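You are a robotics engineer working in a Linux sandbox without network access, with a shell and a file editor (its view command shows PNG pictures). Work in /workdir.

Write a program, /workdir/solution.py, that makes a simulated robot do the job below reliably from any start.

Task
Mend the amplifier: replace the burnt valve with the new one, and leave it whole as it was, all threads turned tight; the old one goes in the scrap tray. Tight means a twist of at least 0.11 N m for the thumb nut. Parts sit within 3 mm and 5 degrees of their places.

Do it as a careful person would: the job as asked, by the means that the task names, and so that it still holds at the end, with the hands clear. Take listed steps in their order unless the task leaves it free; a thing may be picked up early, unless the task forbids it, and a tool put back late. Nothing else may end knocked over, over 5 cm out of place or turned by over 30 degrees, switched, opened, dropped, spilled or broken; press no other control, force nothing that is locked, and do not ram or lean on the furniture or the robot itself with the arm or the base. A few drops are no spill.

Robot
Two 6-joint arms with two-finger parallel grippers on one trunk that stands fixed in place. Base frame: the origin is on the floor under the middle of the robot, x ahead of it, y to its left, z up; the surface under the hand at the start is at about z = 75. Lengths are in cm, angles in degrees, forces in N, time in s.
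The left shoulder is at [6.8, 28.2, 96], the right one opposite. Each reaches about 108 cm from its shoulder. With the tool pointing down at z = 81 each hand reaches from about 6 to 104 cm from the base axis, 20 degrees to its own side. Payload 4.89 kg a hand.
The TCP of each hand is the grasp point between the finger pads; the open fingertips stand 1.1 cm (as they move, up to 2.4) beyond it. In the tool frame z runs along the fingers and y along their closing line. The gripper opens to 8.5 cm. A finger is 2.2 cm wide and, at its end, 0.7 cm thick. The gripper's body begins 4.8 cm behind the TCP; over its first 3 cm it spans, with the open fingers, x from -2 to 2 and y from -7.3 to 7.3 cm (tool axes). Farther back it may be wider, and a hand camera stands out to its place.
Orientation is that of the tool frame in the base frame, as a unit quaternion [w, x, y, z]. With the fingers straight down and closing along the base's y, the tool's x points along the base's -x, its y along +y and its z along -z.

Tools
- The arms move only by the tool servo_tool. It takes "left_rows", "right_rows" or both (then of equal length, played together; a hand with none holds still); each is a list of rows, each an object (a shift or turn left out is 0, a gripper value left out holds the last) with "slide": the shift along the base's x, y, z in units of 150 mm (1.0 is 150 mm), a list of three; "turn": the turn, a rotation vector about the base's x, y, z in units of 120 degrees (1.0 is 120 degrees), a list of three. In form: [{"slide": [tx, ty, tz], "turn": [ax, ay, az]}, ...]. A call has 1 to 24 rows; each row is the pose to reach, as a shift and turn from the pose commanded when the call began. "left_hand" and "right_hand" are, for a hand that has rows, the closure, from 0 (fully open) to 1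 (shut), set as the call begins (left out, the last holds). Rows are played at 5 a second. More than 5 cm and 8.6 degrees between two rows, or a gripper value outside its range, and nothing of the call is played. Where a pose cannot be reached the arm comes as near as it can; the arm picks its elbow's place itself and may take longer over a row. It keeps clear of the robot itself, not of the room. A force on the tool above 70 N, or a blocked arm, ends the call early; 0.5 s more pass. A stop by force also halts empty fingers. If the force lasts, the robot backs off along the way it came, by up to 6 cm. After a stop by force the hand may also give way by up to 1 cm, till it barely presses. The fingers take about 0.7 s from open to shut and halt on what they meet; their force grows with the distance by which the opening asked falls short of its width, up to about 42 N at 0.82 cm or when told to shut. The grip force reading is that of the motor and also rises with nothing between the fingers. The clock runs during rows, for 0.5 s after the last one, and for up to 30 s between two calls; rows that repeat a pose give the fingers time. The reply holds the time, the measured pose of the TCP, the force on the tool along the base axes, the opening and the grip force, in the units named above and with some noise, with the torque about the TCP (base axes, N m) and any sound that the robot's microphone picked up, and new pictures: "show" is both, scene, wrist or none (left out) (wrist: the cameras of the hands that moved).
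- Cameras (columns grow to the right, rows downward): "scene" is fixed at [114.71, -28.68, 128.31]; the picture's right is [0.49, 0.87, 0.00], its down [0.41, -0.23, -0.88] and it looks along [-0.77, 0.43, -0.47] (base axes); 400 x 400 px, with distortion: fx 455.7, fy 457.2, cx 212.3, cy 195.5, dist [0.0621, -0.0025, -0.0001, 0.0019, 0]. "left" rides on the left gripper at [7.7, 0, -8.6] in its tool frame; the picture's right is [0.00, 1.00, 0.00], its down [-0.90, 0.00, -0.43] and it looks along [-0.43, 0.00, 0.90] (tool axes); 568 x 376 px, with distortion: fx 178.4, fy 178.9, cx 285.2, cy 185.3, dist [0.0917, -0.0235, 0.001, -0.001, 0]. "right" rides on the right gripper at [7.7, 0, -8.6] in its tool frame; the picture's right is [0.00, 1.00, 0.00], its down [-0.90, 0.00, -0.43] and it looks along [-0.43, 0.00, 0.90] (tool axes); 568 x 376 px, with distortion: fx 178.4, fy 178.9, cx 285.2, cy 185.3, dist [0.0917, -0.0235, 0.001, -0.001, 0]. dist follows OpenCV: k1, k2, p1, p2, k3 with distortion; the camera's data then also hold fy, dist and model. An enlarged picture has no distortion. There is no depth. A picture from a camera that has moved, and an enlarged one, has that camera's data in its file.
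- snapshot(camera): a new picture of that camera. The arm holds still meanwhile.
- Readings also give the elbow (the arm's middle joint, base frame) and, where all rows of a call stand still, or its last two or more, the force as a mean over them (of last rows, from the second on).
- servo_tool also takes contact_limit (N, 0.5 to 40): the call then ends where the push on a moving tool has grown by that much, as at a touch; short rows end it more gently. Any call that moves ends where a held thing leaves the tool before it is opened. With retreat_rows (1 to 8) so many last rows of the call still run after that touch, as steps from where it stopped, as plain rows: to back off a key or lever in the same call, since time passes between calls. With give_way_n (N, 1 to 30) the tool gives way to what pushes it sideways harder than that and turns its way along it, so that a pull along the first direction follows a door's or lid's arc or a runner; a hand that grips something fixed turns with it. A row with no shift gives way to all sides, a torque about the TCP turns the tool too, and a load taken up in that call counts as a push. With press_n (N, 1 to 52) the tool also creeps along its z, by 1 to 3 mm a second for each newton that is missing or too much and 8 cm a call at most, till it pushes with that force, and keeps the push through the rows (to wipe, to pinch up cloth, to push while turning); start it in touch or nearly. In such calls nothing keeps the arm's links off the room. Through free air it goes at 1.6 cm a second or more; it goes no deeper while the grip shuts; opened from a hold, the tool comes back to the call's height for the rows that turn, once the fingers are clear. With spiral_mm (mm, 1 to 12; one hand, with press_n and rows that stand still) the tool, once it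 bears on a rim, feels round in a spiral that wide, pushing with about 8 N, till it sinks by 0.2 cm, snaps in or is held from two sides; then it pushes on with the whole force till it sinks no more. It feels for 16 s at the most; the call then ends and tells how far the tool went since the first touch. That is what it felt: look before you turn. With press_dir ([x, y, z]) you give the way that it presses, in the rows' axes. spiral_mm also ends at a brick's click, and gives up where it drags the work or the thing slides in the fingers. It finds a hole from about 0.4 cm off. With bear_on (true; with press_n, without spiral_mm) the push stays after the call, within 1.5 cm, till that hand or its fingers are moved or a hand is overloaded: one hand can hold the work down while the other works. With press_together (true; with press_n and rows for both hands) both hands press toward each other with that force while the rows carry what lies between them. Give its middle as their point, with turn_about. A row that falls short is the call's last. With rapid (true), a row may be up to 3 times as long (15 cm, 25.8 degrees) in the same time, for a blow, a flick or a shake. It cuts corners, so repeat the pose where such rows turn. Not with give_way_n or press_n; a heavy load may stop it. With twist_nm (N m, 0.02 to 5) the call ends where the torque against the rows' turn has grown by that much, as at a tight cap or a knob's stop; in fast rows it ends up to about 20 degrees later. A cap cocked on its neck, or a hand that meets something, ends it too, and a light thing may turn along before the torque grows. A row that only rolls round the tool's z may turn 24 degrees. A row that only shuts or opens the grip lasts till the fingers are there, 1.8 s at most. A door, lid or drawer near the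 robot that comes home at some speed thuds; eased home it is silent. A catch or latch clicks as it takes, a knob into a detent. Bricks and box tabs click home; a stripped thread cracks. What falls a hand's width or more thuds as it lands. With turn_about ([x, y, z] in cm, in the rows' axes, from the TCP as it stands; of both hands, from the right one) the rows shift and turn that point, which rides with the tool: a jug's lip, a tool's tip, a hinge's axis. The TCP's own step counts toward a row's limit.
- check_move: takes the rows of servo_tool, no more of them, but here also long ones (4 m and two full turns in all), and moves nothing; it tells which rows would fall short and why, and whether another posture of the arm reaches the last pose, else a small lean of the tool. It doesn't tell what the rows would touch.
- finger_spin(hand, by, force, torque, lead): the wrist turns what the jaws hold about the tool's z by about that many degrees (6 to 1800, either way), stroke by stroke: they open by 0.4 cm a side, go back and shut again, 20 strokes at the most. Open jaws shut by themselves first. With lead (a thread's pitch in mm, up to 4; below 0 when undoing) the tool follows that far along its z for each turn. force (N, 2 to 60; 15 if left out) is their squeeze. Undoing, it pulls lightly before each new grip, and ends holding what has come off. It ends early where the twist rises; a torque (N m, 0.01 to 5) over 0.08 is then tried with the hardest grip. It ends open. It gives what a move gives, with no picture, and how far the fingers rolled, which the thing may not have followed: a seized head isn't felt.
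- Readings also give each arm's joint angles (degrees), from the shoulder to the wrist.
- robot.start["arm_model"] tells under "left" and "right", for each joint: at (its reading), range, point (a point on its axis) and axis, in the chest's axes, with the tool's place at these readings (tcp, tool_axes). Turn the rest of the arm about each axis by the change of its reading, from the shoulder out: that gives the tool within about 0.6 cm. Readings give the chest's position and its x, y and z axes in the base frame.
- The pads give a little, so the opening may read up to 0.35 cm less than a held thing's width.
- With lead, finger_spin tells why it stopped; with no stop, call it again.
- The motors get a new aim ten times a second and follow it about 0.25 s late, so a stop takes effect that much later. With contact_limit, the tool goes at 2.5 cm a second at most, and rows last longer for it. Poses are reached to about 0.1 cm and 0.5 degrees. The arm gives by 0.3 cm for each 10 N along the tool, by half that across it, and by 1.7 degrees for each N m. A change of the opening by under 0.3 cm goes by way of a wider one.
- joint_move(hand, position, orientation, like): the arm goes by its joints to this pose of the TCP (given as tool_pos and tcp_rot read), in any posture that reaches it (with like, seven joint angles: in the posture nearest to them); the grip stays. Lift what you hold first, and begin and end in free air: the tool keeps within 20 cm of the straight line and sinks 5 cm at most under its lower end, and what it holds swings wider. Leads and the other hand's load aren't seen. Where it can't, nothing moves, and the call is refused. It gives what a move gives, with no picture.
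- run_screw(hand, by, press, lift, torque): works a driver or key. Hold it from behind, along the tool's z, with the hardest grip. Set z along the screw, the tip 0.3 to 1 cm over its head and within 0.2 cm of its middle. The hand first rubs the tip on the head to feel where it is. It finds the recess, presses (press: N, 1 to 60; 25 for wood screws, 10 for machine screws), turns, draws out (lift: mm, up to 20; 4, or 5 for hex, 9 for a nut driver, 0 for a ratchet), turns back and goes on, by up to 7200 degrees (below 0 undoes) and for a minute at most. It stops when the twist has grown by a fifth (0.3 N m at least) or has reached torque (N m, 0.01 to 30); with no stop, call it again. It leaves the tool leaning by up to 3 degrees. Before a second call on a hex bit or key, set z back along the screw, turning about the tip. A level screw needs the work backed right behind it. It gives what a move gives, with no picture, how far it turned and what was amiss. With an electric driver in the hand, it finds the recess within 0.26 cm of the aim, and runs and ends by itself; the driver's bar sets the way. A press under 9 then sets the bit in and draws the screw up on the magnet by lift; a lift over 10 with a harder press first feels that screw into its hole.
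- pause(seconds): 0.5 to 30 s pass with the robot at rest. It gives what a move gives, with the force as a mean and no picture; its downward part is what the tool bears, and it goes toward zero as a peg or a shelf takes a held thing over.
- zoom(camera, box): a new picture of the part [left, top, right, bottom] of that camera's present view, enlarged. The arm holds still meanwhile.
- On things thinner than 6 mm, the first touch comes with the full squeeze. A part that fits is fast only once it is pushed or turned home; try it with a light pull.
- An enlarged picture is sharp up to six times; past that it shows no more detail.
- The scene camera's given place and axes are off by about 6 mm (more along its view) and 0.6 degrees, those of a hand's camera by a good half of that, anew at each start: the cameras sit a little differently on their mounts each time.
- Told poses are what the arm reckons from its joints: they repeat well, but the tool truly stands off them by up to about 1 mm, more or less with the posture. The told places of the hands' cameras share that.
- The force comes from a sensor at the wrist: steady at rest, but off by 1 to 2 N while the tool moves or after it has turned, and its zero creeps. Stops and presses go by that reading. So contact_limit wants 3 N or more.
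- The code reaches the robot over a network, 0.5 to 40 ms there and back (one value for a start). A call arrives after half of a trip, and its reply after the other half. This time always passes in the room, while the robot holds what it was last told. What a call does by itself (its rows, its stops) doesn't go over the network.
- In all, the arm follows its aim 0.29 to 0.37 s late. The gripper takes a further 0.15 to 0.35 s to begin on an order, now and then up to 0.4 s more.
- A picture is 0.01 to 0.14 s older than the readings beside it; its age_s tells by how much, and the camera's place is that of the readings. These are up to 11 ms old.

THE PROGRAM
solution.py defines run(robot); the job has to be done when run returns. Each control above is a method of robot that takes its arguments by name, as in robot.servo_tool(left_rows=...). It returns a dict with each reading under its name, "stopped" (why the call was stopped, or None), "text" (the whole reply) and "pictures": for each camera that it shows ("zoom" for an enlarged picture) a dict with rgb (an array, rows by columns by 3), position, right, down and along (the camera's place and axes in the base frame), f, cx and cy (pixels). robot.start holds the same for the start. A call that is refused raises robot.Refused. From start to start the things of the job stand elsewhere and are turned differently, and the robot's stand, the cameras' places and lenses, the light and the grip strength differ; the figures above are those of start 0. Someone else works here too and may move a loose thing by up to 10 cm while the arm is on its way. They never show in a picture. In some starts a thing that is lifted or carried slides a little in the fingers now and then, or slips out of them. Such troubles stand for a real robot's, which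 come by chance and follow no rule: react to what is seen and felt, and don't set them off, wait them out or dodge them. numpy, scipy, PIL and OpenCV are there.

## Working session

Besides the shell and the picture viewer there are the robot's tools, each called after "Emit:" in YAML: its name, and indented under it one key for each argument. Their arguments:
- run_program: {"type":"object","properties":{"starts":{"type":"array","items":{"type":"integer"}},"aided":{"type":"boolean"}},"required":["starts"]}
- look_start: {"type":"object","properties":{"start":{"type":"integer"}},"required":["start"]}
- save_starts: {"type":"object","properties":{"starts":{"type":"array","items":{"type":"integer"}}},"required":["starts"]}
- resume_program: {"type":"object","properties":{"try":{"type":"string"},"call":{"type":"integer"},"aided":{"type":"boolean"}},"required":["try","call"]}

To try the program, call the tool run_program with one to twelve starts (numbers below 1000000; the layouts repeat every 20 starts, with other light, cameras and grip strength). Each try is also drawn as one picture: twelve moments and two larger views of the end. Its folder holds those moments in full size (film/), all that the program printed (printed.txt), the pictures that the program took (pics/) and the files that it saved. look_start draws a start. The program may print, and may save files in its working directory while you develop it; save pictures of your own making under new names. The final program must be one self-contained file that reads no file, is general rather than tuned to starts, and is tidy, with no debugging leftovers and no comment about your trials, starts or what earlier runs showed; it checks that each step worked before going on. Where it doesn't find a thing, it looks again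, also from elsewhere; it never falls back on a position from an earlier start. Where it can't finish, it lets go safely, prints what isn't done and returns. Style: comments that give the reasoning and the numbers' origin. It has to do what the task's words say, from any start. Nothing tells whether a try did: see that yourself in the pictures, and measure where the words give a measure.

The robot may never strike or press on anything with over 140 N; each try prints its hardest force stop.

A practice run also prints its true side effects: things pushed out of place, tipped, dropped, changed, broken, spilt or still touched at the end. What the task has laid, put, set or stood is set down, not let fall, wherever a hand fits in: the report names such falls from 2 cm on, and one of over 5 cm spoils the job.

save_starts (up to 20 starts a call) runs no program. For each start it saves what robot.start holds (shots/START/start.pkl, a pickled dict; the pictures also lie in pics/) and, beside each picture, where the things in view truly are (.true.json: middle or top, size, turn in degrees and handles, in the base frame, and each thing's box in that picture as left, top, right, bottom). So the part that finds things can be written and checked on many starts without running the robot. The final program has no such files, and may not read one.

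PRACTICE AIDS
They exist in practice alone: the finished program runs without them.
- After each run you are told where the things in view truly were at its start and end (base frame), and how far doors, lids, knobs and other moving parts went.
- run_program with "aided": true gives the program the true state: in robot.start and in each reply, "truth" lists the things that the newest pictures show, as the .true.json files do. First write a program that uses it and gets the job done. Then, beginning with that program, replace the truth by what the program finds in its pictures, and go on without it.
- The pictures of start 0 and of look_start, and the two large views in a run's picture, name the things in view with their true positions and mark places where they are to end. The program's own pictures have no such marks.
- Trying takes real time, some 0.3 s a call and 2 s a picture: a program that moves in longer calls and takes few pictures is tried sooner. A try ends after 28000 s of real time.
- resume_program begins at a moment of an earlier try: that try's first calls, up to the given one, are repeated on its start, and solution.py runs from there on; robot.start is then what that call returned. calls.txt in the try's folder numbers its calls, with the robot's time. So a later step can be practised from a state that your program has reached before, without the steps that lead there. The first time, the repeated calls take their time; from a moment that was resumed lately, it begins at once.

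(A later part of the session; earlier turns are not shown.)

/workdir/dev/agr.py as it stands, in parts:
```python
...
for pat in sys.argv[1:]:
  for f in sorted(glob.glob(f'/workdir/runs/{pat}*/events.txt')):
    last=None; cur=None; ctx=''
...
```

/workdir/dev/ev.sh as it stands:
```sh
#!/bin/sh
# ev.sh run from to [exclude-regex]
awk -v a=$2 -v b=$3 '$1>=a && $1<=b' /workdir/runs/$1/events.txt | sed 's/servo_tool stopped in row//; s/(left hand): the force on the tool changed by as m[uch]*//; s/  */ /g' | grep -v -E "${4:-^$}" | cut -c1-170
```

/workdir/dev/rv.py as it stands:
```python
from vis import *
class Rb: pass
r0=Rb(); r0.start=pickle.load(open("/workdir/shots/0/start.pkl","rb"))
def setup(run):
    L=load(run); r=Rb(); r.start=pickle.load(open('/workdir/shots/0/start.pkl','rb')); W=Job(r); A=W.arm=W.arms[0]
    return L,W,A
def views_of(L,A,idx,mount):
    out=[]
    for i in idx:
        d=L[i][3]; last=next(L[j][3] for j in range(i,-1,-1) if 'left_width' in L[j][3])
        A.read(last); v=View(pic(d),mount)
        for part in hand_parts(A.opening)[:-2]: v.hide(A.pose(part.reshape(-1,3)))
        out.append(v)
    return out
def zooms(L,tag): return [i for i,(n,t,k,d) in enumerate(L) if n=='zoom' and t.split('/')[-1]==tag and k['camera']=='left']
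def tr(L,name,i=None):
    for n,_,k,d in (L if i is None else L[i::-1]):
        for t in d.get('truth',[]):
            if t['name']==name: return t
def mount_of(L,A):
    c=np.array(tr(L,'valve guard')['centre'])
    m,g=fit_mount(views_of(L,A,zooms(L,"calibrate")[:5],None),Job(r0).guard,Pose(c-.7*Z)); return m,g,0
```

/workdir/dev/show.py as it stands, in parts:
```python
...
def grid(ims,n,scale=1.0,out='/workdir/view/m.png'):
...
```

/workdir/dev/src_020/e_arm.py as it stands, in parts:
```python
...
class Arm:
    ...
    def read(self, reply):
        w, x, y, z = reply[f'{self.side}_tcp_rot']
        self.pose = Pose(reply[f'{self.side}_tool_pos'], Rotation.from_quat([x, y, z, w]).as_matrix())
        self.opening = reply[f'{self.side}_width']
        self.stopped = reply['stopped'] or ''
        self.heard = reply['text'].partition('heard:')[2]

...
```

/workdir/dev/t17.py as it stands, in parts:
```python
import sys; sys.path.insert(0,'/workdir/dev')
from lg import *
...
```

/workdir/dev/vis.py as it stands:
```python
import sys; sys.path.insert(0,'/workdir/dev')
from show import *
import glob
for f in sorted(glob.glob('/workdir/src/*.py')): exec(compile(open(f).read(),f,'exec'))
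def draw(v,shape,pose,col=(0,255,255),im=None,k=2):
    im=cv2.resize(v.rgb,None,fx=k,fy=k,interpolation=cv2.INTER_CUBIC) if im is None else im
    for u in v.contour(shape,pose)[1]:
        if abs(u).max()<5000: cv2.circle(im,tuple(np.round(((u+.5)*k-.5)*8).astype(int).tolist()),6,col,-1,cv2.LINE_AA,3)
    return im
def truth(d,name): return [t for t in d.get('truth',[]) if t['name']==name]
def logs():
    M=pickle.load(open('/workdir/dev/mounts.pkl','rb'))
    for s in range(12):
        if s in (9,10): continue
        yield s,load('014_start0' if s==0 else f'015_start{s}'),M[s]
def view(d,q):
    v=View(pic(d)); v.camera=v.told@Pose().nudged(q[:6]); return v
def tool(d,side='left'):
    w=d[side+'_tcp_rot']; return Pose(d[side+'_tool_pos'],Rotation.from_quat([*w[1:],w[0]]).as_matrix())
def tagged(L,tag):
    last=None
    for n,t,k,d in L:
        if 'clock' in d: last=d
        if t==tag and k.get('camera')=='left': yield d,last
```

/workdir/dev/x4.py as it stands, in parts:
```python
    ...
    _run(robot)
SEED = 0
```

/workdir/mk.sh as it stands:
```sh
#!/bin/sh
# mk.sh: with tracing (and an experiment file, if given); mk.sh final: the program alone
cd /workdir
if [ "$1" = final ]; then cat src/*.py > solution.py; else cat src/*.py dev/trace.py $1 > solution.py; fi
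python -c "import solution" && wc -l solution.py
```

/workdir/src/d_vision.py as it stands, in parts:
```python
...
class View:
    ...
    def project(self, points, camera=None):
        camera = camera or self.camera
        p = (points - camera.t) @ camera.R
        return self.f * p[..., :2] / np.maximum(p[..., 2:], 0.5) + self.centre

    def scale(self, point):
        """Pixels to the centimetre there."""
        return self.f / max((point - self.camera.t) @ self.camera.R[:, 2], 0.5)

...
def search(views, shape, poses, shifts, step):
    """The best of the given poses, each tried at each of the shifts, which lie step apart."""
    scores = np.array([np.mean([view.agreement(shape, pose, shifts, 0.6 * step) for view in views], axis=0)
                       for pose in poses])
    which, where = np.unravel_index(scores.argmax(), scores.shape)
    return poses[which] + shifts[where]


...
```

Emit:
run_program:
  starts: [1,2,3,4,6,8,9,11]
  aided: true

```text
start 1: the program ran to its end; ended at 894 s after 282 calls; force stops 0; side effects: va valve broken; picture: runs/021_start1/film.png
truly, at the start (base frame, cm): valve guard middle [66.0, 8.0, 87.2], turned -90.0 degrees; new valve middle [64.0, 32.0, 77.8], turned -64.0 degrees; power valve middle [66.0, 12.4, 83.1], turned -90.0 degrees; power valve middle [66.0, 3.6, 83.1], turned -90.0 degrees; screening can middle [66.0, 8.0, 82.7], turned -90.0 degrees; thumb nut middle [66.0, 16.5, 88.7], turned -90.0 degrees; thumb nut middle [66.0, -0.5, 88.7], turned -90.0 degrees; burnt valve middle [66.0, 8.0, 82.2], turned -90.0 degrees; scrap top [70.0, -12.0, 75.4], turned -90.0 degrees; valve holder middle [70.0, 25.0, 76.2], turned -90.0 degrees
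truly, at the end (base frame, cm): valve guard middle [68.0, 35.0, 75.7], turned -112.0 degrees; new valve middle [704.8, -652.3, -6000.2], turned -154.0 degrees; power valve middle [66.0, 12.4, 83.1], turned -90.0 degrees; power valve middle [66.0, 3.6, 83.1], turned -90.0 degrees; screening can middle [66.0, 8.0, 82.7], turned -90.0 degrees; thumb nut middle [60.0, 24.0, 75.7], turned 21.0 degrees; thumb nut middle [72.2, 35.8, 75.7], turned -90.0 degrees; burnt valve middle [66.0, 8.0, 82.2], turned -90.0 degrees; scrap top [70.0, -12.0, 75.4], turned -90.0 degrees
truly, parts that move: charger switch turns from -12 (shut) to 12 (open) degrees: -12 at the start, -12 to -12 on the way, -12 at the end; second spring contact slides from 0 (shut) to 4 (open) mm: -0 at the start, -0 to -0 on the way, -0 at the end; first spring contact slides from 0 (shut) to 4 (open) mm: -0 at the start, -0 to -0 on the way, -0 at the end
the left nut slipped out of the fingers; trying again
the guard slipped out of the fingers; trying again
the hand met something on its way down; trying again
the hand met something on its way down; trying again
the hand met something on its way down; trying again
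the hand met something on its way down; trying again
the hand met something on its way down; trying again
the hand met something on its way down; trying again
the hand met something on its way down; trying again
the hand met something on its way down; trying again
the hand met something on its way down; trying again
Stopped: too many setbacks. Not done: take off the guard; take off the can; lay the burnt valve in the tray; plug in the new valve; put the can back; put the guard back; screw the left nut tight; screw the right nut tight; take the hand away.

start 2: the program ran to its end; ended at 840 s after 239 calls; force stops 0; side effects: none; picture: runs/021_start2/film.png
truly, at the start (base frame, cm): valve guard middle [76.0, 8.0, 87.2], turned -90.0 degrees; new valve middle [69.0, 26.0, 77.8], turned -72.0 degrees; power valve middle [76.0, 12.4, 83.1], turned -90.0 degrees; power valve middle [76.0, 3.6, 83.1], turned -90.0 degrees; screening can middle [76.0, 8.0, 82.7], turned -90.0 degrees; thumb nut middle [76.0, 16.5, 88.7], turned -90.0 degrees; thumb nut middle [76.0, -0.5, 88.7], turned -90.0 degrees; burnt valve middle [76.0, 8.0, 82.2], turned -90.0 degrees; scrap top [80.0, -12.0, 75.4], turned -90.0 degrees; valve holder middle [80.0, 25.0, 76.2], turned -90.0 degrees; scrap tray middle [80.0, -12.0, 76.4], turned -90.0 degrees; amplifier middle [79.0, 8.0, 81.9], turned -90.0 degrees; marker middle [90.8, 29.8, 75.7], turned -86.0 degrees
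truly, at the end (base frame, cm): valve guard middle [72.0, 50.0, 75.7], turned -90.0 degrees; new valve middle [69.0, 26.0, 77.8], turned -72.0 degrees; power valve middle [76.0, 12.4, 83.1], turned -90.0 degrees; power valve middle [76.0, 3.6, 83.1], turned -90.0 degrees; screening can middle [88.4, 33.7, 76.5], turned 4.0 degrees; thumb nut middle [74.8, 33.0, 75.7], turned -88.0 degrees; thumb nut middle [81.9, 37.9, 75.7], turned -90.0 degrees; burnt valve middle [76.0, 8.0, 82.2], turned -90.0 degrees; scrap top [80.0, -12.0, 75.4], turned -90.0 degrees
truly, parts that move: charger switch turns from -12 (shut) to 12 (open) degrees: -12 at the start, -12 to -12 on the way, -12 at the end; second spring contact slides from 0 (shut) to 4 (open) mm: -0 at the start, -0 to -0 on the way, -0 at the end; first spring contact slides from 0 (shut) to 4 (open) mm: -0 at the start, -0 to -0 on the way, -0 at the end; copy button slides from 0 (shut) to 2 (open) mm: -0 at the start, -0 to -0 on the way, -0 at the end; dock switch turns from -12 (shut) to 12 (open) degrees: -12 at the start, -12 to -12 on the way, -12 at the end
the can slipped out of the fingers; trying again
the hand met something on its way down; trying again
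the hand met something on its way down; trying again
the hand met something on its way down; trying again
the hand met something on its way down; trying again
the hand met something on its way down; trying again
the hand met something on its way down; trying again
the hand met something on its way down; trying again
the hand met something on its way down; trying again
the hand met something on its way down; trying again
Stopped: too many setbacks. Not done: take off the can; lay the burnt valve in the tray; plug in the new valve; put the can back; put the guard back; screw the left nut tight; screw the right nut tight; take the hand away.

start 3: the program ran to its end; ended at 1380 s after 554 calls; force stops 0; side effects: none; picture: runs/021_start3/film.png
truly, at the start (base frame, cm): valve guard middle [71.0, 18.0, 87.2], turned -90.0 degrees; new valve middle [65.7, 35.2, 77.8], turned -170.0 degrees; power valve middle [71.0, 22.4, 83.1], turned -90.0 degrees; power valve middle [71.0, 13.6, 83.1], turned -90.0 degrees; screening can middle [71.0, 18.0, 82.7], turned -90.0 degrees; thumb nut middle [71.0, 26.5, 88.7], turned -90.0 degrees; thumb nut middle [71.0, 9.5, 88.7], turned -90.0 degrees; burnt valve middle [71.0, 18.0, 82.2], turned -90.0 degrees; scrap top [75.0, -2.0, 75.4], turned -90.0 degrees; valve holder middle [75.0, 35.0, 76.2], turned -90.0 degrees
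truly, at the end (base frame, cm): valve guard middle [67.0, 60.0, 75.7], turned -90.0 degrees; new valve middle [64.8, 3.7, 76.1], turned 116.0 degrees; power valve middle [71.0, 22.4, 83.1], turned -90.0 degrees; power valve middle [71.0, 13.6, 83.1], turned -90.0 degrees; screening can middle [77.0, 56.9, 78.5], turned 15.0 degrees; thumb nut middle [69.9, 42.9, 75.7], turned -74.0 degrees; thumb nut middle [77.0, 47.9, 75.7], turned -73.0 degrees; burnt valve middle [75.1, -2.2, 76.5], turned 91.0 degrees; scrap top [75.0, -2.0, 75.4], turned -90.0 degrees
truly, parts that move: charger switch turns from -12 (shut) to 12 (open) degrees: -12 at the start, -12 to -12 on the way, -12 at the end; second spring contact slides from 0 (shut) to 4 (open) mm: -0 at the start, -0 to -0 on the way, -0 at the end; first spring contact slides from 0 (shut) to 4 (open) mm: -0 at the start, -0 to -0 on the way, -0 at the end; copy button slides from 0 (shut) to 2 (open) mm: -0 at the start, -0 to -0 on the way, -0 at the end; dock switch turns from -12 (shut) to 12 (open) degrees: -12 at the start, -12 to -12 on the way, -12 at the end
the can slipped out of the fingers; trying again
the new valve slipped out of the fingers; trying again
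the new valve is not where it was; trying again
the new valve is not where it was; trying again
Stopped: the new valve was not found. Not done: plug in the new valve; put the can back; put the guard back; screw the left nut tight; screw the right nut tight; take the hand away.

start 4: the program ran to its end; ended at 1321 s after 513 calls; force stops 0; side effects: va burnt was dropped, not set down; picture: runs/021_start4/film.png
truly, at the start (base frame, cm): valve guard middle [61.0, 13.0, 87.2], turned -90.0 degrees; new valve middle [61.5, 40.4, 77.8], turned -11.0 degrees; power valve middle [61.0, 17.4, 83.1], turned -90.0 degrees; power valve middle [61.0, 8.6, 83.1], turned -90.0 degrees; screening can middle [61.0, 13.0, 82.7], turned -90.0 degrees; thumb nut middle [61.0, 21.5, 88.7], turned -90.0 degrees; thumb nut middle [61.0, 4.5, 88.7], turned -90.0 degrees; burnt valve middle [61.0, 13.0, 82.2], turned -90.0 degrees; scrap top [61.0, -4.2, 75.4], turned 164.0 degrees; scrap tray middle [61.0, -4.2, 76.4], turned 164.0 degrees; valve holder middle [65.0, 30.0, 76.2], turned -90.0 degrees; drive middle [81.8, 44.0, 80.8], turned -90.0 degrees; guitar pick middle [76.9, -6.9, 75.1], turned -90.0 degrees; marker middle [75.8, 34.8, 75.7], turned -86.0 degrees
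truly, at the end (base frame, cm): valve guard middle [65.9, 57.0, 75.7], turned -90.0 degrees; new valve middle [65.4, 39.0, 76.1], turned -110.0 degrees; power valve middle [61.0, 17.4, 83.1], turned -90.0 degrees; power valve middle [61.0, 8.6, 83.1], turned -90.0 degrees; screening can middle [56.0, 55.0, 78.5], turned 131.0 degrees; thumb nut middle [55.9, 33.0, 75.7], turned -90.0 degrees; thumb nut middle [54.9, 45.9, 75.7], turned -75.0 degrees; burnt valve middle [64.3, -5.9, 76.5], turned 151.0 degrees; scrap top [61.0, -4.2, 75.4], turned 164.0 degrees; valve holder middle [65.0, 30.0, 76.2], turned -90.0 degrees
truly, parts that move: charger switch turns from -12 (shut) to 12 (open) degrees: -12 at the start, -12 to -12 on the way, -12 at the end; second spring contact slides from 0 (shut) to 4 (open) mm: -0 at the start, -0 to -0 on the way, -0 at the end; first spring contact slides from 0 (shut) to 4 (open) mm: -0 at the start, -0 to -0 on the way, -0 at the end; copy button slides from 0 (shut) to 2 (open) mm: -0 at the start, -0 to -0 on the way, -0 at the end; dock switch turns from -12 (shut) to 12 (open) degrees: -12 at the start, -12 to -12 on the way, -12 at the end
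the can slipped out of the fingers; trying again
the burnt valve slipped out of the fingers; trying again
the hand met something on its way down; trying again
the hand met something on its way down; trying again
the new valve slipped out of the fingers; trying again
Stopped: the new valve was not found. Not done: plug in the new valve; put the can back; put the guard back; screw the left nut tight; screw the right nut tight; take the hand away.

start 6: the program ran to its end; ended at 1323 s after 508 calls; force stops 0; side effects: none; picture: runs/021_start6/film.png
truly, at the start (base frame, cm): valve guard middle [76.0, 18.0, 87.2], turned -90.0 degrees; new valve middle [84.8, 34.7, 77.8], turned -50.0 degrees; power valve middle [76.0, 22.4, 83.1], turned -90.0 degrees; power valve middle [76.0, 13.6, 83.1], turned -90.0 degrees; screening can middle [76.0, 18.0, 82.7], turned -90.0 degrees; thumb nut middle [76.0, 26.5, 88.7], turned -90.0 degrees; thumb nut middle [76.0, 9.5, 88.7], turned -90.0 degrees; burnt valve middle [76.0, 18.0, 82.2], turned -90.0 degrees; scrap top [74.9, -0.4, 75.4], turned 135.0 degrees; valve holder middle [80.0, 35.0, 76.2], turned -90.0 degrees; scrap tray middle [74.9, -0.4, 76.4], turned 135.0 degrees; amplifier middle [79.0, 18.0, 81.9], turned -90.0 degrees; marker middle [90.8, 39.8, 75.7], turned -86.0 degrees
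truly, at the end (base frame, cm): valve guard middle [72.0, 60.0, 75.7], turned -90.0 degrees; new valve middle [78.8, 16.8, 80.3], turned -57.0 degrees; power valve middle [76.0, 22.4, 83.1], turned -90.0 degrees; power valve middle [76.0, 13.6, 83.1], turned -90.0 degrees; screening can middle [81.9, 50.9, 78.5], turned 15.0 degrees; thumb nut middle [71.0, 37.9, 75.7], turned -74.0 degrees; thumb nut middle [76.9, 43.9, 75.7], turned -75.0 degrees; burnt valve middle [74.6, -0.6, 76.5], turned 137.0 degrees; scrap top [74.9, -0.4, 75.4], turned 135.0 degrees
truly, parts that move: charger switch turns from -12 (shut) to 12 (open) degrees: -12 at the start, -12 to -12 on the way, -12 at the end; second spring contact slides from 0 (shut) to 4 (open) mm: -0 at the start, -0 to -0 on the way, -0 at the end; first spring contact slides from 0 (shut) to 4 (open) mm: -0 at the start, -0 to -0 on the way, -0 at the end; copy button slides from 0 (shut) to 2 (open) mm: -0 at the start, -0 to -0 on the way, -0 at the end; dock switch turns from -12 (shut) to 12 (open) degrees: -12 at the start, -12 to -12 on the way, -12 at the end
the burnt valve slipped out of the fingers; trying again
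the new valve slipped out of the fingers; trying again
Stopped: the new valve was not found. Not done: plug in the new valve; put the can back; put the guard back; screw the left nut tight; screw the right nut tight; take the hand away.

start 8: the program ran to its end; ended at 1755 s after 829 calls; force stops 0; side effects: none; picture: runs/021_start8/film.png
truly, at the start (base frame, cm): valve guard middle [61.0, 3.0, 87.2], turned -90.0 degrees; new valve middle [58.4, 19.2, 77.8], turned -108.0 degrees; power valve middle [61.0, 7.4, 83.1], turned -90.0 degrees; power valve middle [61.0, -1.4, 83.1], turned -90.0 degrees; screening can middle [61.0, 3.0, 82.7], turned -90.0 degrees; thumb nut middle [61.0, 11.5, 88.7], turned -90.0 degrees; thumb nut middle [61.0, -5.5, 88.7], turned -90.0 degrees; burnt valve middle [61.0, 3.0, 82.2], turned -90.0 degrees; scrap top [65.0, -17.0, 75.4], turned -90.0 degrees; valve holder middle [65.0, 20.0, 76.2], turned -90.0 degrees; amplifier middle [64.0, 3.0, 81.9], turned -90.0 degrees; scrap tray middle [65.0, -17.0, 76.4], turned -90.0 degrees; marker middle [75.8, 24.8, 75.7], turned -86.0 degrees; charger switch middle [80.7, 18.6, 78.0], turned to -12.0 degrees (shut -12.0, open 12.0); drive middle [81.8, 34.0, 80.8], turned -90.0 degrees
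truly, at the end (base frame, cm): valve guard middle [57.1, 44.9, 75.7], turned -90.0 degrees; new valve middle [70.8, 47.3, 76.1], turned 44.0 degrees; power valve middle [61.0, 7.4, 83.1], turned -90.0 degrees; power valve middle [61.0, -1.4, 83.1], turned -90.0 degrees; screening can middle [67.1, 41.9, 78.5], turned 15.0 degrees; thumb nut middle [59.9, 27.9, 75.7], turned -88.0 degrees; thumb nut middle [66.9, 32.9, 75.7], turned -89.0 degrees; burnt valve middle [65.1, -17.0, 76.5], turned 90.0 degrees; scrap top [65.0, -17.0, 75.4], turned -90.0 degrees
truly, parts that move: charger switch turns from -12 (shut) to 12 (open) degrees: -12 at the start, -12 to -12 on the way, -12 at the end; second spring contact slides from 0 (shut) to 4 (open) mm: -0 at the start, -0 to -0 on the way, -0 at the end; first spring contact slides from 0 (shut) to 4 (open) mm: -0 at the start, -0 to -0 on the way, -0 at the end; copy button slides from 0 (shut) to 2 (open) mm: -0 at the start, -0 to -0 on the way, -0 at the end; dock switch turns from -12 (shut) to 12 (open) degrees: -12 at the start, -12 to -12 on the way, -12 at the end
the guard slipped out of the fingers; trying again
the new valve slipped out of the fingers; trying again
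the new valve is not where it was; trying again
the new valve is not where it was; trying again
the new valve did not come down where it should; trying again
the new valve did not come down where it should; trying again
the new valve is not where it was; trying again
Stopped: the new valve was not found. Not done: plug in the new valve; put the can back; put the guard back; screw the left nut tight; screw the right nut tight; take the hand away.

start 9: the program ran to its end; ended at 1271 s after 506 calls; force stops 0; side effects: va burnt was dropped, not set down; picture: runs/021_start9/film.png
truly, at the start (base frame, cm): valve guard middle [66.0, -2.0, 87.2], turned -90.0 degrees; new valve middle [58.1, 8.3, 77.8], turned 4.0 degrees; power valve middle [66.0, 2.4, 83.1], turned -90.0 degrees; power valve middle [66.0, -6.4, 83.1], turned -90.0 degrees; screening can middle [66.0, -2.0, 82.7], turned -90.0 degrees; thumb nut middle [66.0, 6.5, 88.7], turned -90.0 degrees; thumb nut middle [66.0, -10.5, 88.7], turned -90.0 degrees; burnt valve middle [66.0, -2.0, 82.2], turned -90.0 degrees; scrap top [65.9, -19.4, 75.4], turned -22.0 degrees; scrap tray middle [65.9, -19.4, 76.4], turned -22.0 degrees; valve holder middle [70.0, 15.0, 76.2], turned -90.0 degrees; guitar pick middle [81.9, -21.9, 75.1], turned -90.0 degrees; guitar pick middle [86.3, -26.5, 75.1], turned -40.0 degrees; marker middle [80.8, 19.8, 75.7], turned -86.0 degrees; drive middle [86.8, 29.0, 80.8], turned -90.0 degrees; tin lid middle [85.0, -14.0, 77.8], turned -90.0 degrees
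truly, at the end (base frame, cm): valve guard middle [71.1, 41.1, 75.7], turned -90.0 degrees; new valve middle [58.1, 8.3, 77.8], turned 4.0 degrees; power valve middle [66.0, 2.4, 83.1], turned -90.0 degrees; power valve middle [66.0, -6.4, 83.1], turned -90.0 degrees; screening can middle [61.0, 33.1, 78.5], turned -14.0 degrees; thumb nut middle [61.0, 17.9, 75.7], turned -104.0 degrees; thumb nut middle [66.0, 25.0, 75.7], turned -88.0 degrees; burnt valve middle [66.1, -4.1, 82.1], turned 157.0 degrees; scrap top [65.9, -19.4, 75.4], turned -22.0 degrees
truly, parts that move: charger switch turns from -12 (shut) to 12 (open) degrees: -12 at the start, -12 to -12 on the way, -12 at the end; second spring contact slides from 0 (shut) to 4 (open) mm: -0 at the start, -0 to -0 on the way, -0 at the end; first spring contact slides from 0 (shut) to 4 (open) mm: -0 at the start, -0 to -0 on the way, -0 at the end; copy button slides from 0 (shut) to 2 (open) mm: -0 at the start, -0 to -0 on the way, -0 at the end
the can slipped out of the fingers; trying again
the burnt valve slipped out of the fingers; trying again
the hand met something on its way down; trying again
the hand met something on its way down; trying again
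the burnt valve is not where it was; trying again
the burnt valve is not where it was; trying again
the burnt valve is not where it was; trying again
the burnt valve is not where it was; trying again
the hand met something on its way down; trying again
the hand met something on its way down; trying again
the burnt valve is not where it was; trying again
Stopped: too many setbacks. Not done: lay the burnt valve in the tray; plug in the new valve; put the can back; put the guard back; screw the left nut tight; screw the right nut tight; take the hand away.

start 11: the program ran to its end; ended at 822 s after 219 calls; force stops 0; side effects: va valve on the floor; picture: runs/021_start11/film.png
truly, at the start (base frame, cm): valve guard middle [76.0, 13.0, 87.2], turned -90.0 degrees; new valve middle [66.9, 21.3, 77.8], turned 157.0 degrees; power valve middle [76.0, 17.4, 83.1], turned -90.0 degrees; power valve middle [76.0, 8.6, 83.1], turned -90.0 degrees; screening can middle [76.0, 13.0, 82.7], turned -90.0 degrees; thumb nut middle [76.0, 21.5, 88.7], turned -90.0 degrees; thumb nut middle [76.0, 4.5, 88.7], turned -90.0 degrees; burnt valve middle [76.0, 13.0, 82.2], turned -90.0 degrees; scrap top [75.2, -5.0, 75.4], turned -19.0 degrees; valve holder middle [80.0, 30.0, 76.2], turned -90.0 degrees; scrap tray middle [75.2, -5.0, 76.4], turned -19.0 degrees; amplifier middle [79.0, 13.0, 81.9], turned -90.0 degrees; marker middle [90.8, 34.8, 75.7], turned -86.0 degrees
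truly, at the end (base frame, cm): valve guard middle [69.8, 23.3, 75.7], turned -100.0 degrees; new valve middle [3.5, 29.6, 1.1], turned -170.0 degrees; power valve middle [76.2, 17.5, 83.1], turned -91.0 degrees; power valve middle [76.1, 8.7, 83.1], turned -91.0 degrees; screening can middle [76.1, 13.1, 82.7], turned -91.0 degrees; thumb nut middle [74.9, 38.0, 75.7], turned -78.0 degrees; thumb nut middle [81.9, 43.0, 75.7], turned -74.0 degrees; burnt valve middle [76.1, 13.1, 82.2], turned -91.0 degrees; scrap top [75.2, -5.0, 75.4], turned -19.0 degrees
truly, parts that move: charger switch turns from -12 (shut) to 12 (open) degrees: -12 at the start, -12 to -12 on the way, -12 at the end; first spring contact slides from 0 (shut) to 4 (open) mm: -0 at the start, -0 to -0 on the way, -0 at the end; second spring contact slides from 0 (shut) to 4 (open) mm: -0 at the start, -0 to -0 on the way, -0 at the end; copy button slides from 0 (shut) to 2 (open) mm: -0 at the start, -0 to -0 on the way, -0 at the end
the left nut did not come down where it should; trying again
the guard slipped out of the fingers; trying again
the hand met something on its way down; trying again
the hand met something on its way down; trying again
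the hand met something on its way down; trying again
the hand met something on its way down; trying again
the hand met something on its way down; trying again
the hand met something on its way down; trying again
the hand met something on its way down; trying again
the hand met something on its way down; trying again
the hand met something on its way down; trying again
Stopped: too many setbacks. Not done: take off the guard; take off the can; lay the burnt valve in the tray; plug in the new valve; put the can back; put the guard back; screw the left nut tight; screw the right nut tight; take the hand away.
```

```bash
cd /workdir; for s in 1 2 11; do echo "== $s"; head -1 runs/021_start$s/events.txt; n=$(grep -n -E "DROP|RAISED" runs/021_start$s/events.txt | grep -E "guard|can" | head -1 | cut -d: -f1); tail -n +$n runs/021_start$s/events.txt | sed 's/servo_tool stopped in row//; s/(left hand): the force on the tool changed by as m[uch]*//; s/  */ /g' | grep -v -E ' fit |best|withdraw' | head -24 | cut -c1-150; done
```

```text
== 1
   0    0.0 /workdir/runs/021_start1
 172 677.7 DROP guard from [63.80 37.14 91.17 y-0.1 t0.0]
 173 679.0 ! servo_tool ['heard: thud'] pos [63.83, 37.09, 93.54] F [0.3, 0.1, -0.5] T -0.01 w 5.43
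 174 680.3 ! servo_tool ['heard: crash'] pos [63.83, 37.09, 93.53] F [0.3, 0.1, -0.5] T -0.01 w 3.64
 174 680.3 set_down RAISED the guard slipped out of the fingers
 174 680.3 park RAISED the guard slipped out of the fingers
 175 681.4 inspect amplifier [65.96 7.92 75.00 y0.0 t0.0]
 183 692.8 = True [65.96 7.92 75.00 y-0.2 t0.0] ERR amplifier [-0.04 -0.09 0.05] tilt 0.0/0
 183 692.8 find guard
 191 706.6 scan 1.0s [67.81 35.13 75.00 y-20.1 t0.0] [66.81 32.13 75.00 y-20.1 t0.0] [69.31 38.63 75.00 y-20.1 t0.0] [69.81 39.63 75.00 y-20.1 t0.0]
 191 706.6 inspect guard [67.81 35.13 75.00 y-20.1 t0.0]
 199 717.2 = True [67.88 35.02 73.81 y-22.1 t5.1] ERR guard [-0.06 -0.01 -1.15] tilt 5.1/180
 199 717.2 take guard
 199 717.2 = [68.08 34.94 76.20 y-112.1 t174.9]
 203 730.2 glance guard
 204 730.2 = [67.98 35.02 73.81 y-22.2 t5.1] ERR guard [ 0.04 -0.01 -1.15] tilt 5.1/180
 206 733.3 ! 6 [] pos [68.19, 34.91, 77.22] F [0.0, -1.7, 1.9] T -0.06 w 5.88
 206 733.3 take RAISED the hand met something on its way down
 208 737.1 take guard
 208 737.1 = [68.17 34.94 76.20 y67.8 t174.9]
 212 749.4 glance guard
 213 749.4 = [67.89 35.04 73.81 y-22.0 t5.1] ERR guard [-0.05 0.02 -1.15] tilt 5.1/180
 215 752.5 ! 6 [] pos [68.14, 34.94, 77.25] F [0.0, -0.2, -0.1] T 0.0 w 5.84
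 215 752.5 take RAISED the hand met something on its way down
 217 756.2 take guard
== 2
   0    0.0 /workdir/runs/021_start2
 140 636.7 DROP can from [78.99 27.50 91.00 y90.2 t0.3]
 141 637.9 ! servo_tool ['heard: thud'] pos [79.0, 27.48, 97.88] F [-0.6, -7.1, -6.2] T -0.07 w 3.84
 142 639.2 set_down RAISED the can slipped out of the fingers
 142 639.2 park RAISED the can slipped out of the fingers
 143 640.4 inspect amplifier [76.00 7.95 74.96 y-0.2 t0.0]
 152 653.7 = True [76.01 7.97 74.96 y-0.2 t0.0] ERR amplifier [ 0.01 -0.04 0.01] tilt 0.0/0
 152 653.7 find can
 160 666.8 scan 4.2s [88.93 30.30 76.40 y96.0 t90.0] [88.80 29.10 76.40 y84.0 t90.0] [74.53 18.08 80.55 y-96.0 t90.0] [79.57 25.69 81.98 y180.0 t180.0
 160 666.8 inspect can [88.93 30.30 76.40 y96.0 t90.0]
 168 681.1 = True [88.62 30.14 76.51 y-2.0 t90.2] ERR can [ 0.01 -0.05 -0.01] tilt 90.2/90
 168 681.1 take can
 168 681.1 = [88.25 36.33 77.87 y93.4 t150.0]
 170 689.9 glance can
 171 689.9 = [88.57 30.11 76.51 y-2.2 t90.2] ERR can [-0.02 -0.08 -0.01] tilt 90.2/90
 173 693.4 ! 8 [] pos [88.3, 36.31, 78.77] F [0.7, 0.0, 0.2] T -0.05 w 4.36
 173 693.4 take RAISED the hand met something on its way down
 175 696.7 take can
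 175 696.7 = [88.27 35.50 78.09 y-86.8 t180.0]
 178 708.0 glance can
 179 708.0 = [88.61 30.17 76.51 y-1.9 t90.2] ERR can [-0. -0.02 -0.01] tilt 90.2/90
 181 711.5 ! 7 [] pos [88.34, 35.57, 78.5] F [-0.3, 0.5, 0.8] T -0.01 w 4.24
 181 711.5 take RAISED the hand met something on its way down
 183 715.0 take can
 183 715.0 = [88.28 35.56 78.09 y93.5 t180.0]
== 11
   0    0.0 /workdir/runs/021_start11
 136 636.7 DROP guard from [74.81 25.08 91.04 y-0.2 t0.0]
 137 638.0 ! servo_tool ['heard: thud'] pos [74.83, 25.07, 93.43] F [0.4, -0.2, 0.7] T -0.04 w 5.43
 138 639.5 set_down RAISED the guard slipped out of the fingers
 138 639.5 park RAISED the guard slipped out of the fingers
 139 640.9 inspect amplifier [75.93 12.98 74.97 y-0.1 t0.0]
 147 651.4 = True [75.94 12.99 74.97 y-0.1 t0.0] ERR amplifier [-0.06 -0.02 0.02] tilt 0.0/0
 147 651.4 find guard
 155 664.2 scan 1.0s [70.31 23.58 74.97 y-10.1 t0.0] [69.81 20.58 74.97 y-10.1 t0.0] [70.81 27.08 74.97 y-10.1 t0.0] [68.81 19.58 74.97 y-10.1 t0.0]
 155 664.2 inspect guard [70.31 23.58 74.97 y-10.1 t0.0]
 163 675.1 = True [69.88 23.22 73.86 y-10.1 t4.7] ERR guard [ 0.02 -0.07 -1.1 ] tilt 4.7/180
 163 675.1 take guard
 163 675.1 = [69.69 23.25 76.25 y79.9 t175.3]
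 167 689.8 ! 4 [] pos [69.67, 23.28, 80.83] F [-1.4, -0.2, 0.6] T -0.02 w 5.84
 167 689.8 take RAISED the hand met something on its way down
 169 693.4 take guard
 169 693.4 = [69.69 23.25 76.25 y-100.1 t175.3]
 173 705.1 ! 4 [] pos [69.77, 23.27, 80.81] F [-0.5, 1.4, -0.2] T -0.01 w 5.84
 173 705.1 take RAISED the hand met something on its way down
 175 708.7 take guard
 175 708.7 = [69.69 23.25 76.25 y79.9 t175.3]
 179 720.4 ! 4 [] pos [69.78, 23.24, 80.82] F [0.3, -0.3, 0.6] T -0.01 w 5.84
 179 720.4 take RAISED the hand met something on its way down
 181 724.0 take guard
 181 724.0 = [69.69 23.25 76.25 y-100.1 t175.3]
```

```bash
cd /workdir; cat > dev/drops.py <<'E'
import sys,glob,re
sys.path.insert(0,'/workdir/dev')
from lg import *
TR={'guard':'valve guard','can':'screening can','left nut':'thumb nut','right nut':'thumb nut'}
for pat in sys.argv[1:]:
  for f in sorted(glob.glob(f'/workdir/runs/{pat}*/events.txt')):
    ls=open(f).read().split('\n'); last=-9; done=set()
    for i,l in enumerate(ls):
        w=l.split()
        if 'DROP' in l: last=int(w[0]); src=l[l.index('['):]
        m=re.search(r'RAISED the (.*) slipped',l)
        if m and int(w[0]) not in done:
            done.add(int(w[0])); inj=int(w[0])-last<4
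            nxt=next((x for x in ls[i:] if f'ERR {m.group(1)}' in x and '= True' in x),'not found')
            print(f.split('/')[-2],w[0],m.group(1),'INJ '+src[:20] if inj else 'NATURAL','->',re.sub(' +',' ',nxt).strip()[:110])
E
python dev/drops.py 021
```

```text
021_start1 88 left nut INJ [60.02 23.90 88.59 y -> 115 377.9 = True [60.73 24.20 75.01 y-5.8 t0.0] ERR left nut [ 0.03 -0.1 0.05] tilt 0.0/0
021_start1 174 guard INJ [63.80 37.14 91.17 y -> 199 717.2 = True [67.88 35.02 73.81 y-22.1 t5.1] ERR guard [-0.06 -0.01 -1.15] tilt 5.1/180
021_start11 138 guard INJ [74.81 25.08 91.04 y -> 163 675.1 = True [69.88 23.22 73.86 y-10.1 t4.7] ERR guard [ 0.02 -0.07 -1.1 ] tilt 4.7/180
021_start2 142 can INJ [78.99 27.50 91.00 y -> 168 681.1 = True [88.62 30.14 76.51 y-2.0 t90.2] ERR can [ 0.01 -0.05 -0.01] tilt 90.2/90
021_start3 142 can INJ [71.02 17.90 88.74 y -> 167 668.8 = True [71.05 17.98 79.31 y-0.9 t0.0] ERR can [ 0.05 -0.02 0.12] tilt 0.0/0
021_start3 249 new valve INJ [65.83 35.21 89.97 y -> 274 861.0 = True [66.01 35.27 80.16 y-178.1 t179.7] ERR new valve [ 0.11 -0.01 -0.49] tilt 179.7/0
021_start4 150 can INJ [58.31 35.96 90.94 y -> 176 702.8 = True [58.27 35.90 74.91 y-0.3 t0.0] ERR can [ 0.07 -0. -0.08] tilt 0.0/0
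021_start4 221 burnt valve INJ [63.20 -4.15 89.40 y -> 255 838.9 = True [65.75 -3.50 76.20 y-136.9 t88.7] ERR burnt valve [ 0.05 0.01 -0.14] tilt 88.7/90
021_start4 292 new valve INJ [61.51 40.43 90.91 y -> not found
021_start6 176 burnt valve INJ [76.54 1.18 89.44 y- -> 210 762.8 = True [68.42 -13.70 75.79 y103.3 t87.7] ERR burnt valve [ 0.08 0.01 -0.2 ] tilt 87.7/90
021_start6 287 new valve INJ [79.99 20.73 90.92 y -> not found
021_start8 128 guard INJ [58.20 33.04 91.25 y -> 153 651.1 = True [55.55 33.04 74.98 y-23.8 t0.0] ERR guard [0.05 0.04 0.03] tilt 0.0/0
021_start8 255 new valve INJ [60.74 0.66 91.04 y0 -> 305 920.5 = True [54.44 2.19 75.96 y-100.4 t89.1] ERR new valve [ 0.03 0.02 -0.1 ] tilt 89.1/90
021_start9 143 can INJ [65.94 -2.06 84.89 y -> 170 676.6 = True [65.93 -1.96 79.41 y1.9 t0.0] ERR can [-0.07 0.04 0.12] tilt 0.0/0
021_start9 214 burnt valve INJ [66.13 -3.55 91.04 y -> 304 911.2 = True [70.50 15.90 81.40 y-178.1 t165.5] ERR burnt valve [ 3.98 19.42 -3.46] tilt 165.5/5
```

```bash
cd /workdir; f(){ echo "== $1"; sh dev/ev.sh 021_start$1 $2 $3 'best|withdraw|amplifier| fit |glance [a-z ]*$|take [a-z ]*$|(take|park|discard|seat) RAISED' | cut -c1-135; }; f 3 249 420 | head -32; f 4 292 400 | head -24; f 8 305 520 | head -40
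```

```text
== 3
 258 835.4 find new valve
 266 848.0 scan 3.7s [65.83 35.20 80.46 y180.0 t180.0] [75.13 34.90 80.46 y180.0 t180.0] [74.83 35.20 80.46 y180.0 t180.0] [69.73 42.70
 266 848.0 inspect new valve [65.83 35.20 80.46 y180.0 t180.0]
 274 861.0 = True [66.01 35.27 80.16 y-178.1 t179.7] ERR new valve [ 0.11 -0.01 -0.49] tilt 179.7/0
 274 861.0 = [65.77 36.18 78.26 y105.0 t150.0]
 278 872.6 = [66.28 34.30 80.16 y-178.1 t179.7] ERR new valve [ 0.38 -0.99 -0.49] tilt 179.7/0
 281 876.9 glance RAISED the new valve is not where it was
 291 891.7 find new valve
 299 904.3 scan 3.6s [65.98 35.21 80.46 y180.0 t180.0] [74.98 35.21 80.46 y180.0 t180.0] [75.28 34.91 80.46 y180.0 t180.0] [69.88 42.71
 299 904.3 inspect new valve [65.98 35.21 80.46 y180.0 t180.0]
 307 917.3 = True [65.97 35.33 80.29 y-178.7 t179.3] ERR new valve [ 0.09 0. -0.36] tilt 179.3/0
 307 917.3 = [65.76 36.19 78.39 y105.0 t150.0]
 311 928.6 = [66.15 34.59 80.29 y-178.7 t179.3] ERR new valve [ 0.27 -0.74 -0.36] tilt 179.3/0
 314 933.0 = [66.13 34.51 80.29 y-178.7 t179.3] ERR new valve [ 0.25 -0.82 -0.36] tilt 179.3/0
 318 939.9 check_hold 
 319 939.9 = held [-3.12 -0.06 -0.74 y-80.8 t50.0] slant 130.0 ERR new valve [ 0.29 -1.17 -0.01] tilt 160.0/1
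 319 939.9 park new valve
 319 939.9 = [64.26 3.02 77.61 y30.0 t140.0]
 319 939.9 set_down [64.26 3.02 77.61 y30.0 t140.0]
 324 956.7 ! 13 [] pos [64.26, 3.08, 77.68] F [0.4, 0.1, 0.4] T 0.0 w 2.04
 326 960.6 = [65.22 3.60 77.96 y-150.5 t165.0]
 331 973.5 glance RAISED the new valve is not where it was
 342 989.3 find new valve
 350 1001.7 scan 3.6s [78.14 -2.14 76.55 y180.0 t90.0] [78.08 -3.60 76.55 y168.0 t90.0] [72.21 -2.14 76.55 y0.0 t90.0] [75.77 4.76 80.4
 350 1001.7 inspect new valve [78.14 -2.14 76.55 y180.0 t90.0]
 358 1015.3 = False [61.75 1.64 76.17 y119.5 t90.0] ERR new valve [-0.57 -0.65 0.07] tilt 90.0/90
 358 1015.3 inspect new valve [78.08 -3.60 76.55 y168.0 t90.0]
 366 1025.0 = False [61.75 1.64 76.17 y119.5 t90.0] ERR new valve [-0.57 -0.65 0.07] tilt 90.0/90
 366 1025.0 inspect new valve [72.21 -2.14 76.55 y0.0 t90.0]
 374 1034.7 = False [61.75 1.64 76.17 y119.5 t90.0] ERR new valve [-0.57 -0.65 0.07] tilt 90.0/90
 374 1034.7 inspect new valve [75.77 4.76 80.46 y180.0 t180.0]
== 4
 301 920.2 find new valve
 309 934.0 scan 4.0s [65.12 29.93 80.26 y180.0 t180.0] [61.55 51.64 75.97 y156.0 t90.0] [55.82 33.53 81.76 y180.0 t180.0] [58.55 44.44 
 309 934.0 inspect new valve [65.12 29.93 80.26 y180.0 t180.0]
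 317 948.1 = False [61.52 40.43 90.91 y-5.3 t0.0] ERR new valve [-3.88 1.43 17.66] tilt 0.0/90
 317 948.1 inspect new valve [61.55 51.64 75.97 y156.0 t90.0]
 325 959.7 = False [61.52 40.43 90.91 y-5.3 t0.0] ERR new valve [-3.88 1.43 17.66] tilt 0.0/90
 325 959.7 inspect new valve [55.82 33.53 81.76 y180.0 t180.0]
 333 971.0 = False [61.52 40.43 90.91 y-5.3 t0.0] ERR new valve [-3.88 1.43 17.66] tilt 0.0/90
 333 971.0 inspect new valve [58.55 44.44 75.97 y156.0 t90.0]
 341 981.7 = False [61.52 40.43 90.91 y-5.3 t0.0] ERR new valve [-3.88 1.43 17.66] tilt 0.0/90
 341 981.7 survey 0
 365 1017.6 scan 30.5s [65.03 30.01 80.26 y180.0 t180.0] [61.03 13.21 84.56 y180.0 t180.0] [79.73 29.11 80.26 y180.0 t180.0] [68.67 37.
 365 1017.6 inspect new valve [65.03 30.01 80.26 y180.0 t180.0]
 373 1058.0 = False [61.52 40.43 90.91 y-5.3 t0.0] ERR new valve [-3.88 1.43 17.66] tilt 0.0/90
 373 1058.0 inspect new valve [61.03 13.21 84.56 y180.0 t180.0]
 381 1069.1 = False [61.52 40.43 90.91 y-5.3 t0.0] ERR new valve [-3.88 1.43 17.66] tilt 0.0/90
 381 1069.1 inspect new valve [79.73 29.11 80.26 y180.0 t180.0]
 389 1080.8 = False [61.52 40.43 90.91 y-5.3 t0.0] ERR new valve [-3.88 1.43 17.66] tilt 0.0/90
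 389 1080.8 inspect new valve [68.67 37.63 75.97 y156.0 t90.0]
 397 1091.8 = False [61.52 40.43 90.91 y-5.3 t0.0] ERR new valve [-3.88 1.43 17.66] tilt 0.0/90
 397 1091.8 survey 14
== 8
 305 920.5 = True [54.44 2.19 75.96 y-100.4 t89.1] ERR new valve [ 0.03 0.02 -0.1 ] tilt 89.1/90
 305 920.5 = [50.23 0.84 77.72 y-162.3 t150.0]
 310 933.2 = [55.72 2.60 75.96 y-100.9 t89.1] ERR new valve [ 1.3 0.46 -0.1 ] tilt 89.1/90
 313 936.5 = [54.77 2.24 75.96 y-100.9 t89.1] ERR new valve [ 0.35 0.1 -0.1 ] tilt 89.1/90
 317 945.2 check_hold 
 318 945.2 = held [-2.95 0.05 3.69 y-2.9 t120.8] slant 59.2 ERR new valve [ 0.41 0.14 -0.03] tilt 89.2/90
 318 945.2 park new valve
 318 945.2 = [52.90 -13.10 79.48 y45.0 t120.8]
 318 945.2 set_down [52.90 -13.10 79.48 y45.0 t120.8]
 326 964.4 ! 17 [] pos [52.9, -13.06, 79.14] F [-0.4, -0.6, 0.4] T 0.01 w 2.08
 331 969.8 = [54.10 -11.96 80.41 y136.5 t180.0]
 343 981.1 glance RAISED the new valve is not where it was
 378 1013.7 find new valve
 407 1044.9 scan 3.4s [62.84 -17.06 76.46 y0.0 t90.0] [54.10 -11.96 75.06 y0.0 t0.0] [64.99 -10.80 76.10 y-12.0 t90.0] [60.35 0.15 80.8
 407 1044.9 inspect new valve [62.84 -17.06 76.46 y0.0 t90.0]
 436 1077.4 = False [54.10 -11.96 75.06 y46.5 t0.1] ERR new valve [0.2 0.04 0.11] tilt 0.1/0
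 436 1077.4 inspect new valve [54.10 -11.96 75.06 y0.0 t0.0]
 465 1107.2 = True [53.96 -11.95 75.11 y-1.0 t0.0] ERR new valve [0.06 0.05 0.16] tilt 0.0/0
 465 1107.2 = [53.96 -11.95 80.46 y89.0 t180.0]
 477 1120.4 glance RAISED the new valve is not where it was
 516 1158.2 find new valve
```

```bash
cd /workdir; cat > dev/t20.py <<'E'
from rv import *
def crop(v,c,r=5,size=280):
    u=v.project(np.array(c,float)); h=r*v.scale(np.array(c,float)); k=size/(2*h)
    M=np.array([[k,0,size/2-k*u[0]],[0,k,size/2-k*u[1]]]); return cv2.warpAffine(v.rgb,M,(size,size),flags=cv2.INTER_CUBIC)
if __name__=='__main__':
  ims=[]
  for run,name,a,b in (('021_start3','new valve',266,274),('021_start4','new valve',293,309),('021_start6','new valve',288,305),('021_start8','new valve',297,305),('021_start3','new valve',342,350),('021_start9','burnt valve',215,232)):
    L,W,A=setup(run); m,g,_=mount_of(L,A)
    idx=[i for i in range(a,b+1) if L[i][0]=='zoom' and L[i][2]['camera']=='left'][-3:]
    t=tr(L,name,idx[-1]); print(run,t['centre'],t['yaw'],t['tilt'])
    ims+=[(crop(v,t['centre']),f'{run[-2:]} {i} {v.scale(np.array(t["centre"])):.0f}') for v,i in zip(views_of(L,A,idx,m),idx)]
  grid(ims,6,1)
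E
cd dev; python t20.py; cat show.py
```

```text
021_start3 [65.9, 35.3, 77.8] -151.0 0
021_start4 [65.4, 39.0, 76.1] -110.0 90
021_start6 [78.8, 16.8, 80.3] -57.0 90
021_start8 [51.7, 1.3, 76.1] 108.0 90
021_start3 [64.8, 3.7, 76.1] 116.0 90
021_start9 [66.1, -4.1, 82.1] 157.0 5
import sys; sys.path.insert(0,'/workdir/dev')
from lg import *
def grid(ims,n,scale=1.0,out='/workdir/view/m.png'):
    w=max(i.shape[1] for i,_ in ims);h=max(i.shape[0] for i,_ in ims);w=int(w*scale);h=int(h*scale)
    G=np.zeros((h*((len(ims)+n-1)//n),w*n,3),np.uint8)
    for k,(i,t) in enumerate(ims):
        if i.ndim==2: i=np.dstack([i]*3)
        i=cv2.resize(np.ascontiguousarray(i).astype(np.uint8),None,fx=scale,fy=scale,interpolation=cv2.INTER_AREA if scale<1 else cv2.INTER_CUBIC)[:h,:w].copy()
        cv2.putText(i,t,(3,12),0,0.42,(255,255,0),1,cv2.LINE_AA)
        G[(k//n)*h:(k//n)*h+i.shape[0],(k%n)*w:(k%n)*w+i.shape[1]]=i
    cv2.imwrite(out,G[...,::-1])
if __name__=='__main__':
    # show.py ncols scale run[,run] tag[,tag]
    ims=[]
    for r in sys.argv[3].split(','):
        for i,(n,t,k,d) in enumerate(load(r)):
            if d.get('pictures') and n!='start' and any(t.startswith(x) or str(i)==x for x in sys.argv[4].split(',')):
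                ims.append((pic(d)['rgb'],f'{r} {i} {t}'))
    grid(ims,int(sys.argv[1]),float(sys.argv[2])); print(len(ims))
```

View /workdir/view/m.png

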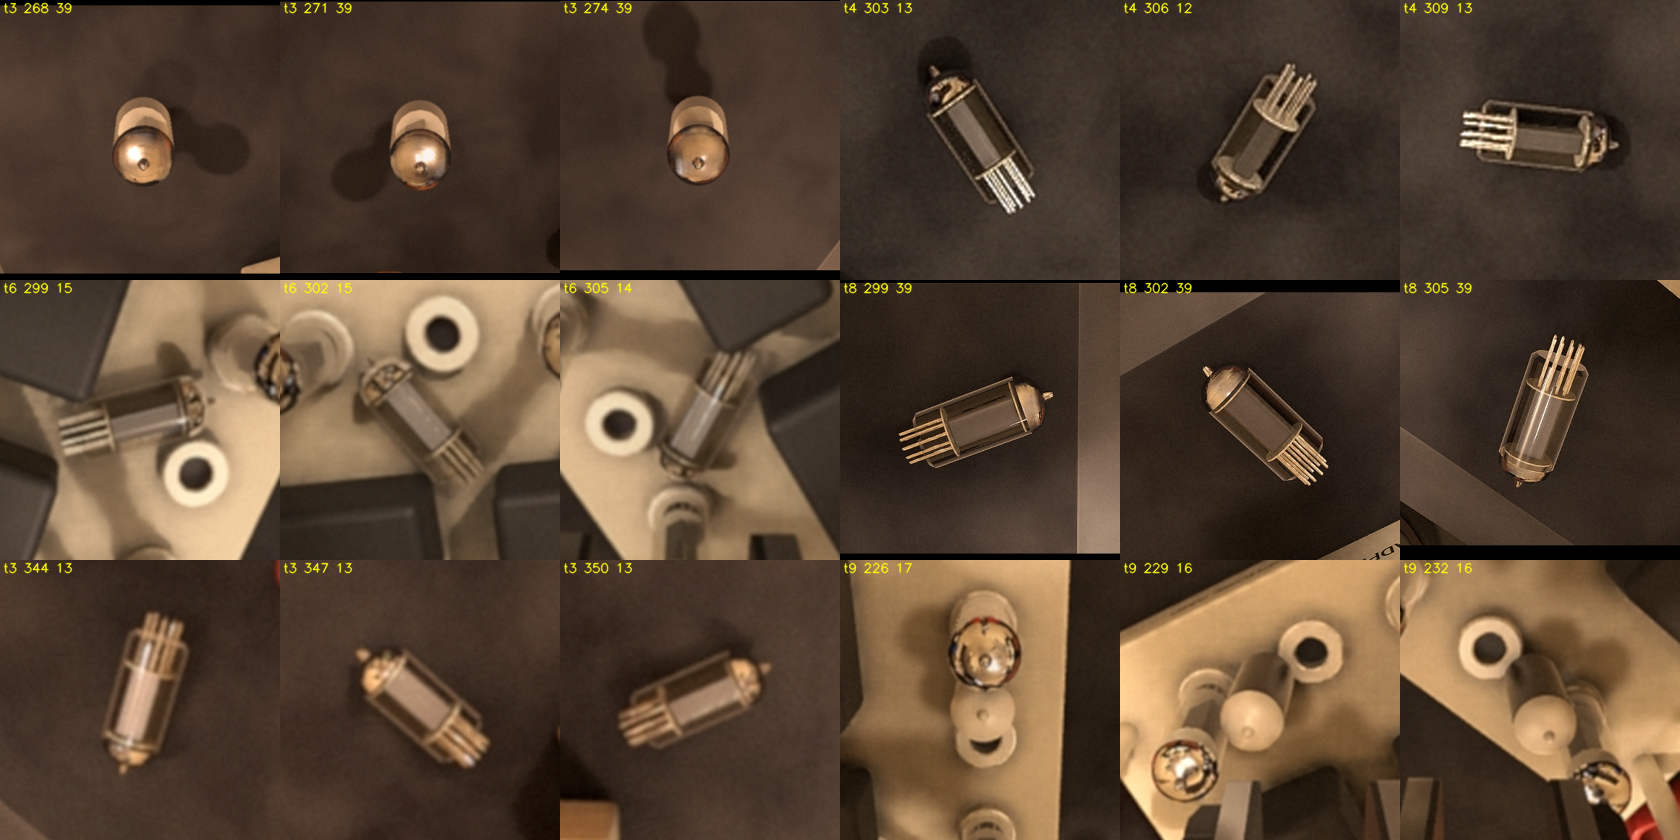

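```bash
cd /workdir; sed 's/^SEED = 0/SEED = 0\nCHANCE = dict.fromkeys(CHANCE, 0)/' dev/x4.py > dev/x5.py; ./mk.sh dev/x5.py
```

```text
1369 solution.py
```

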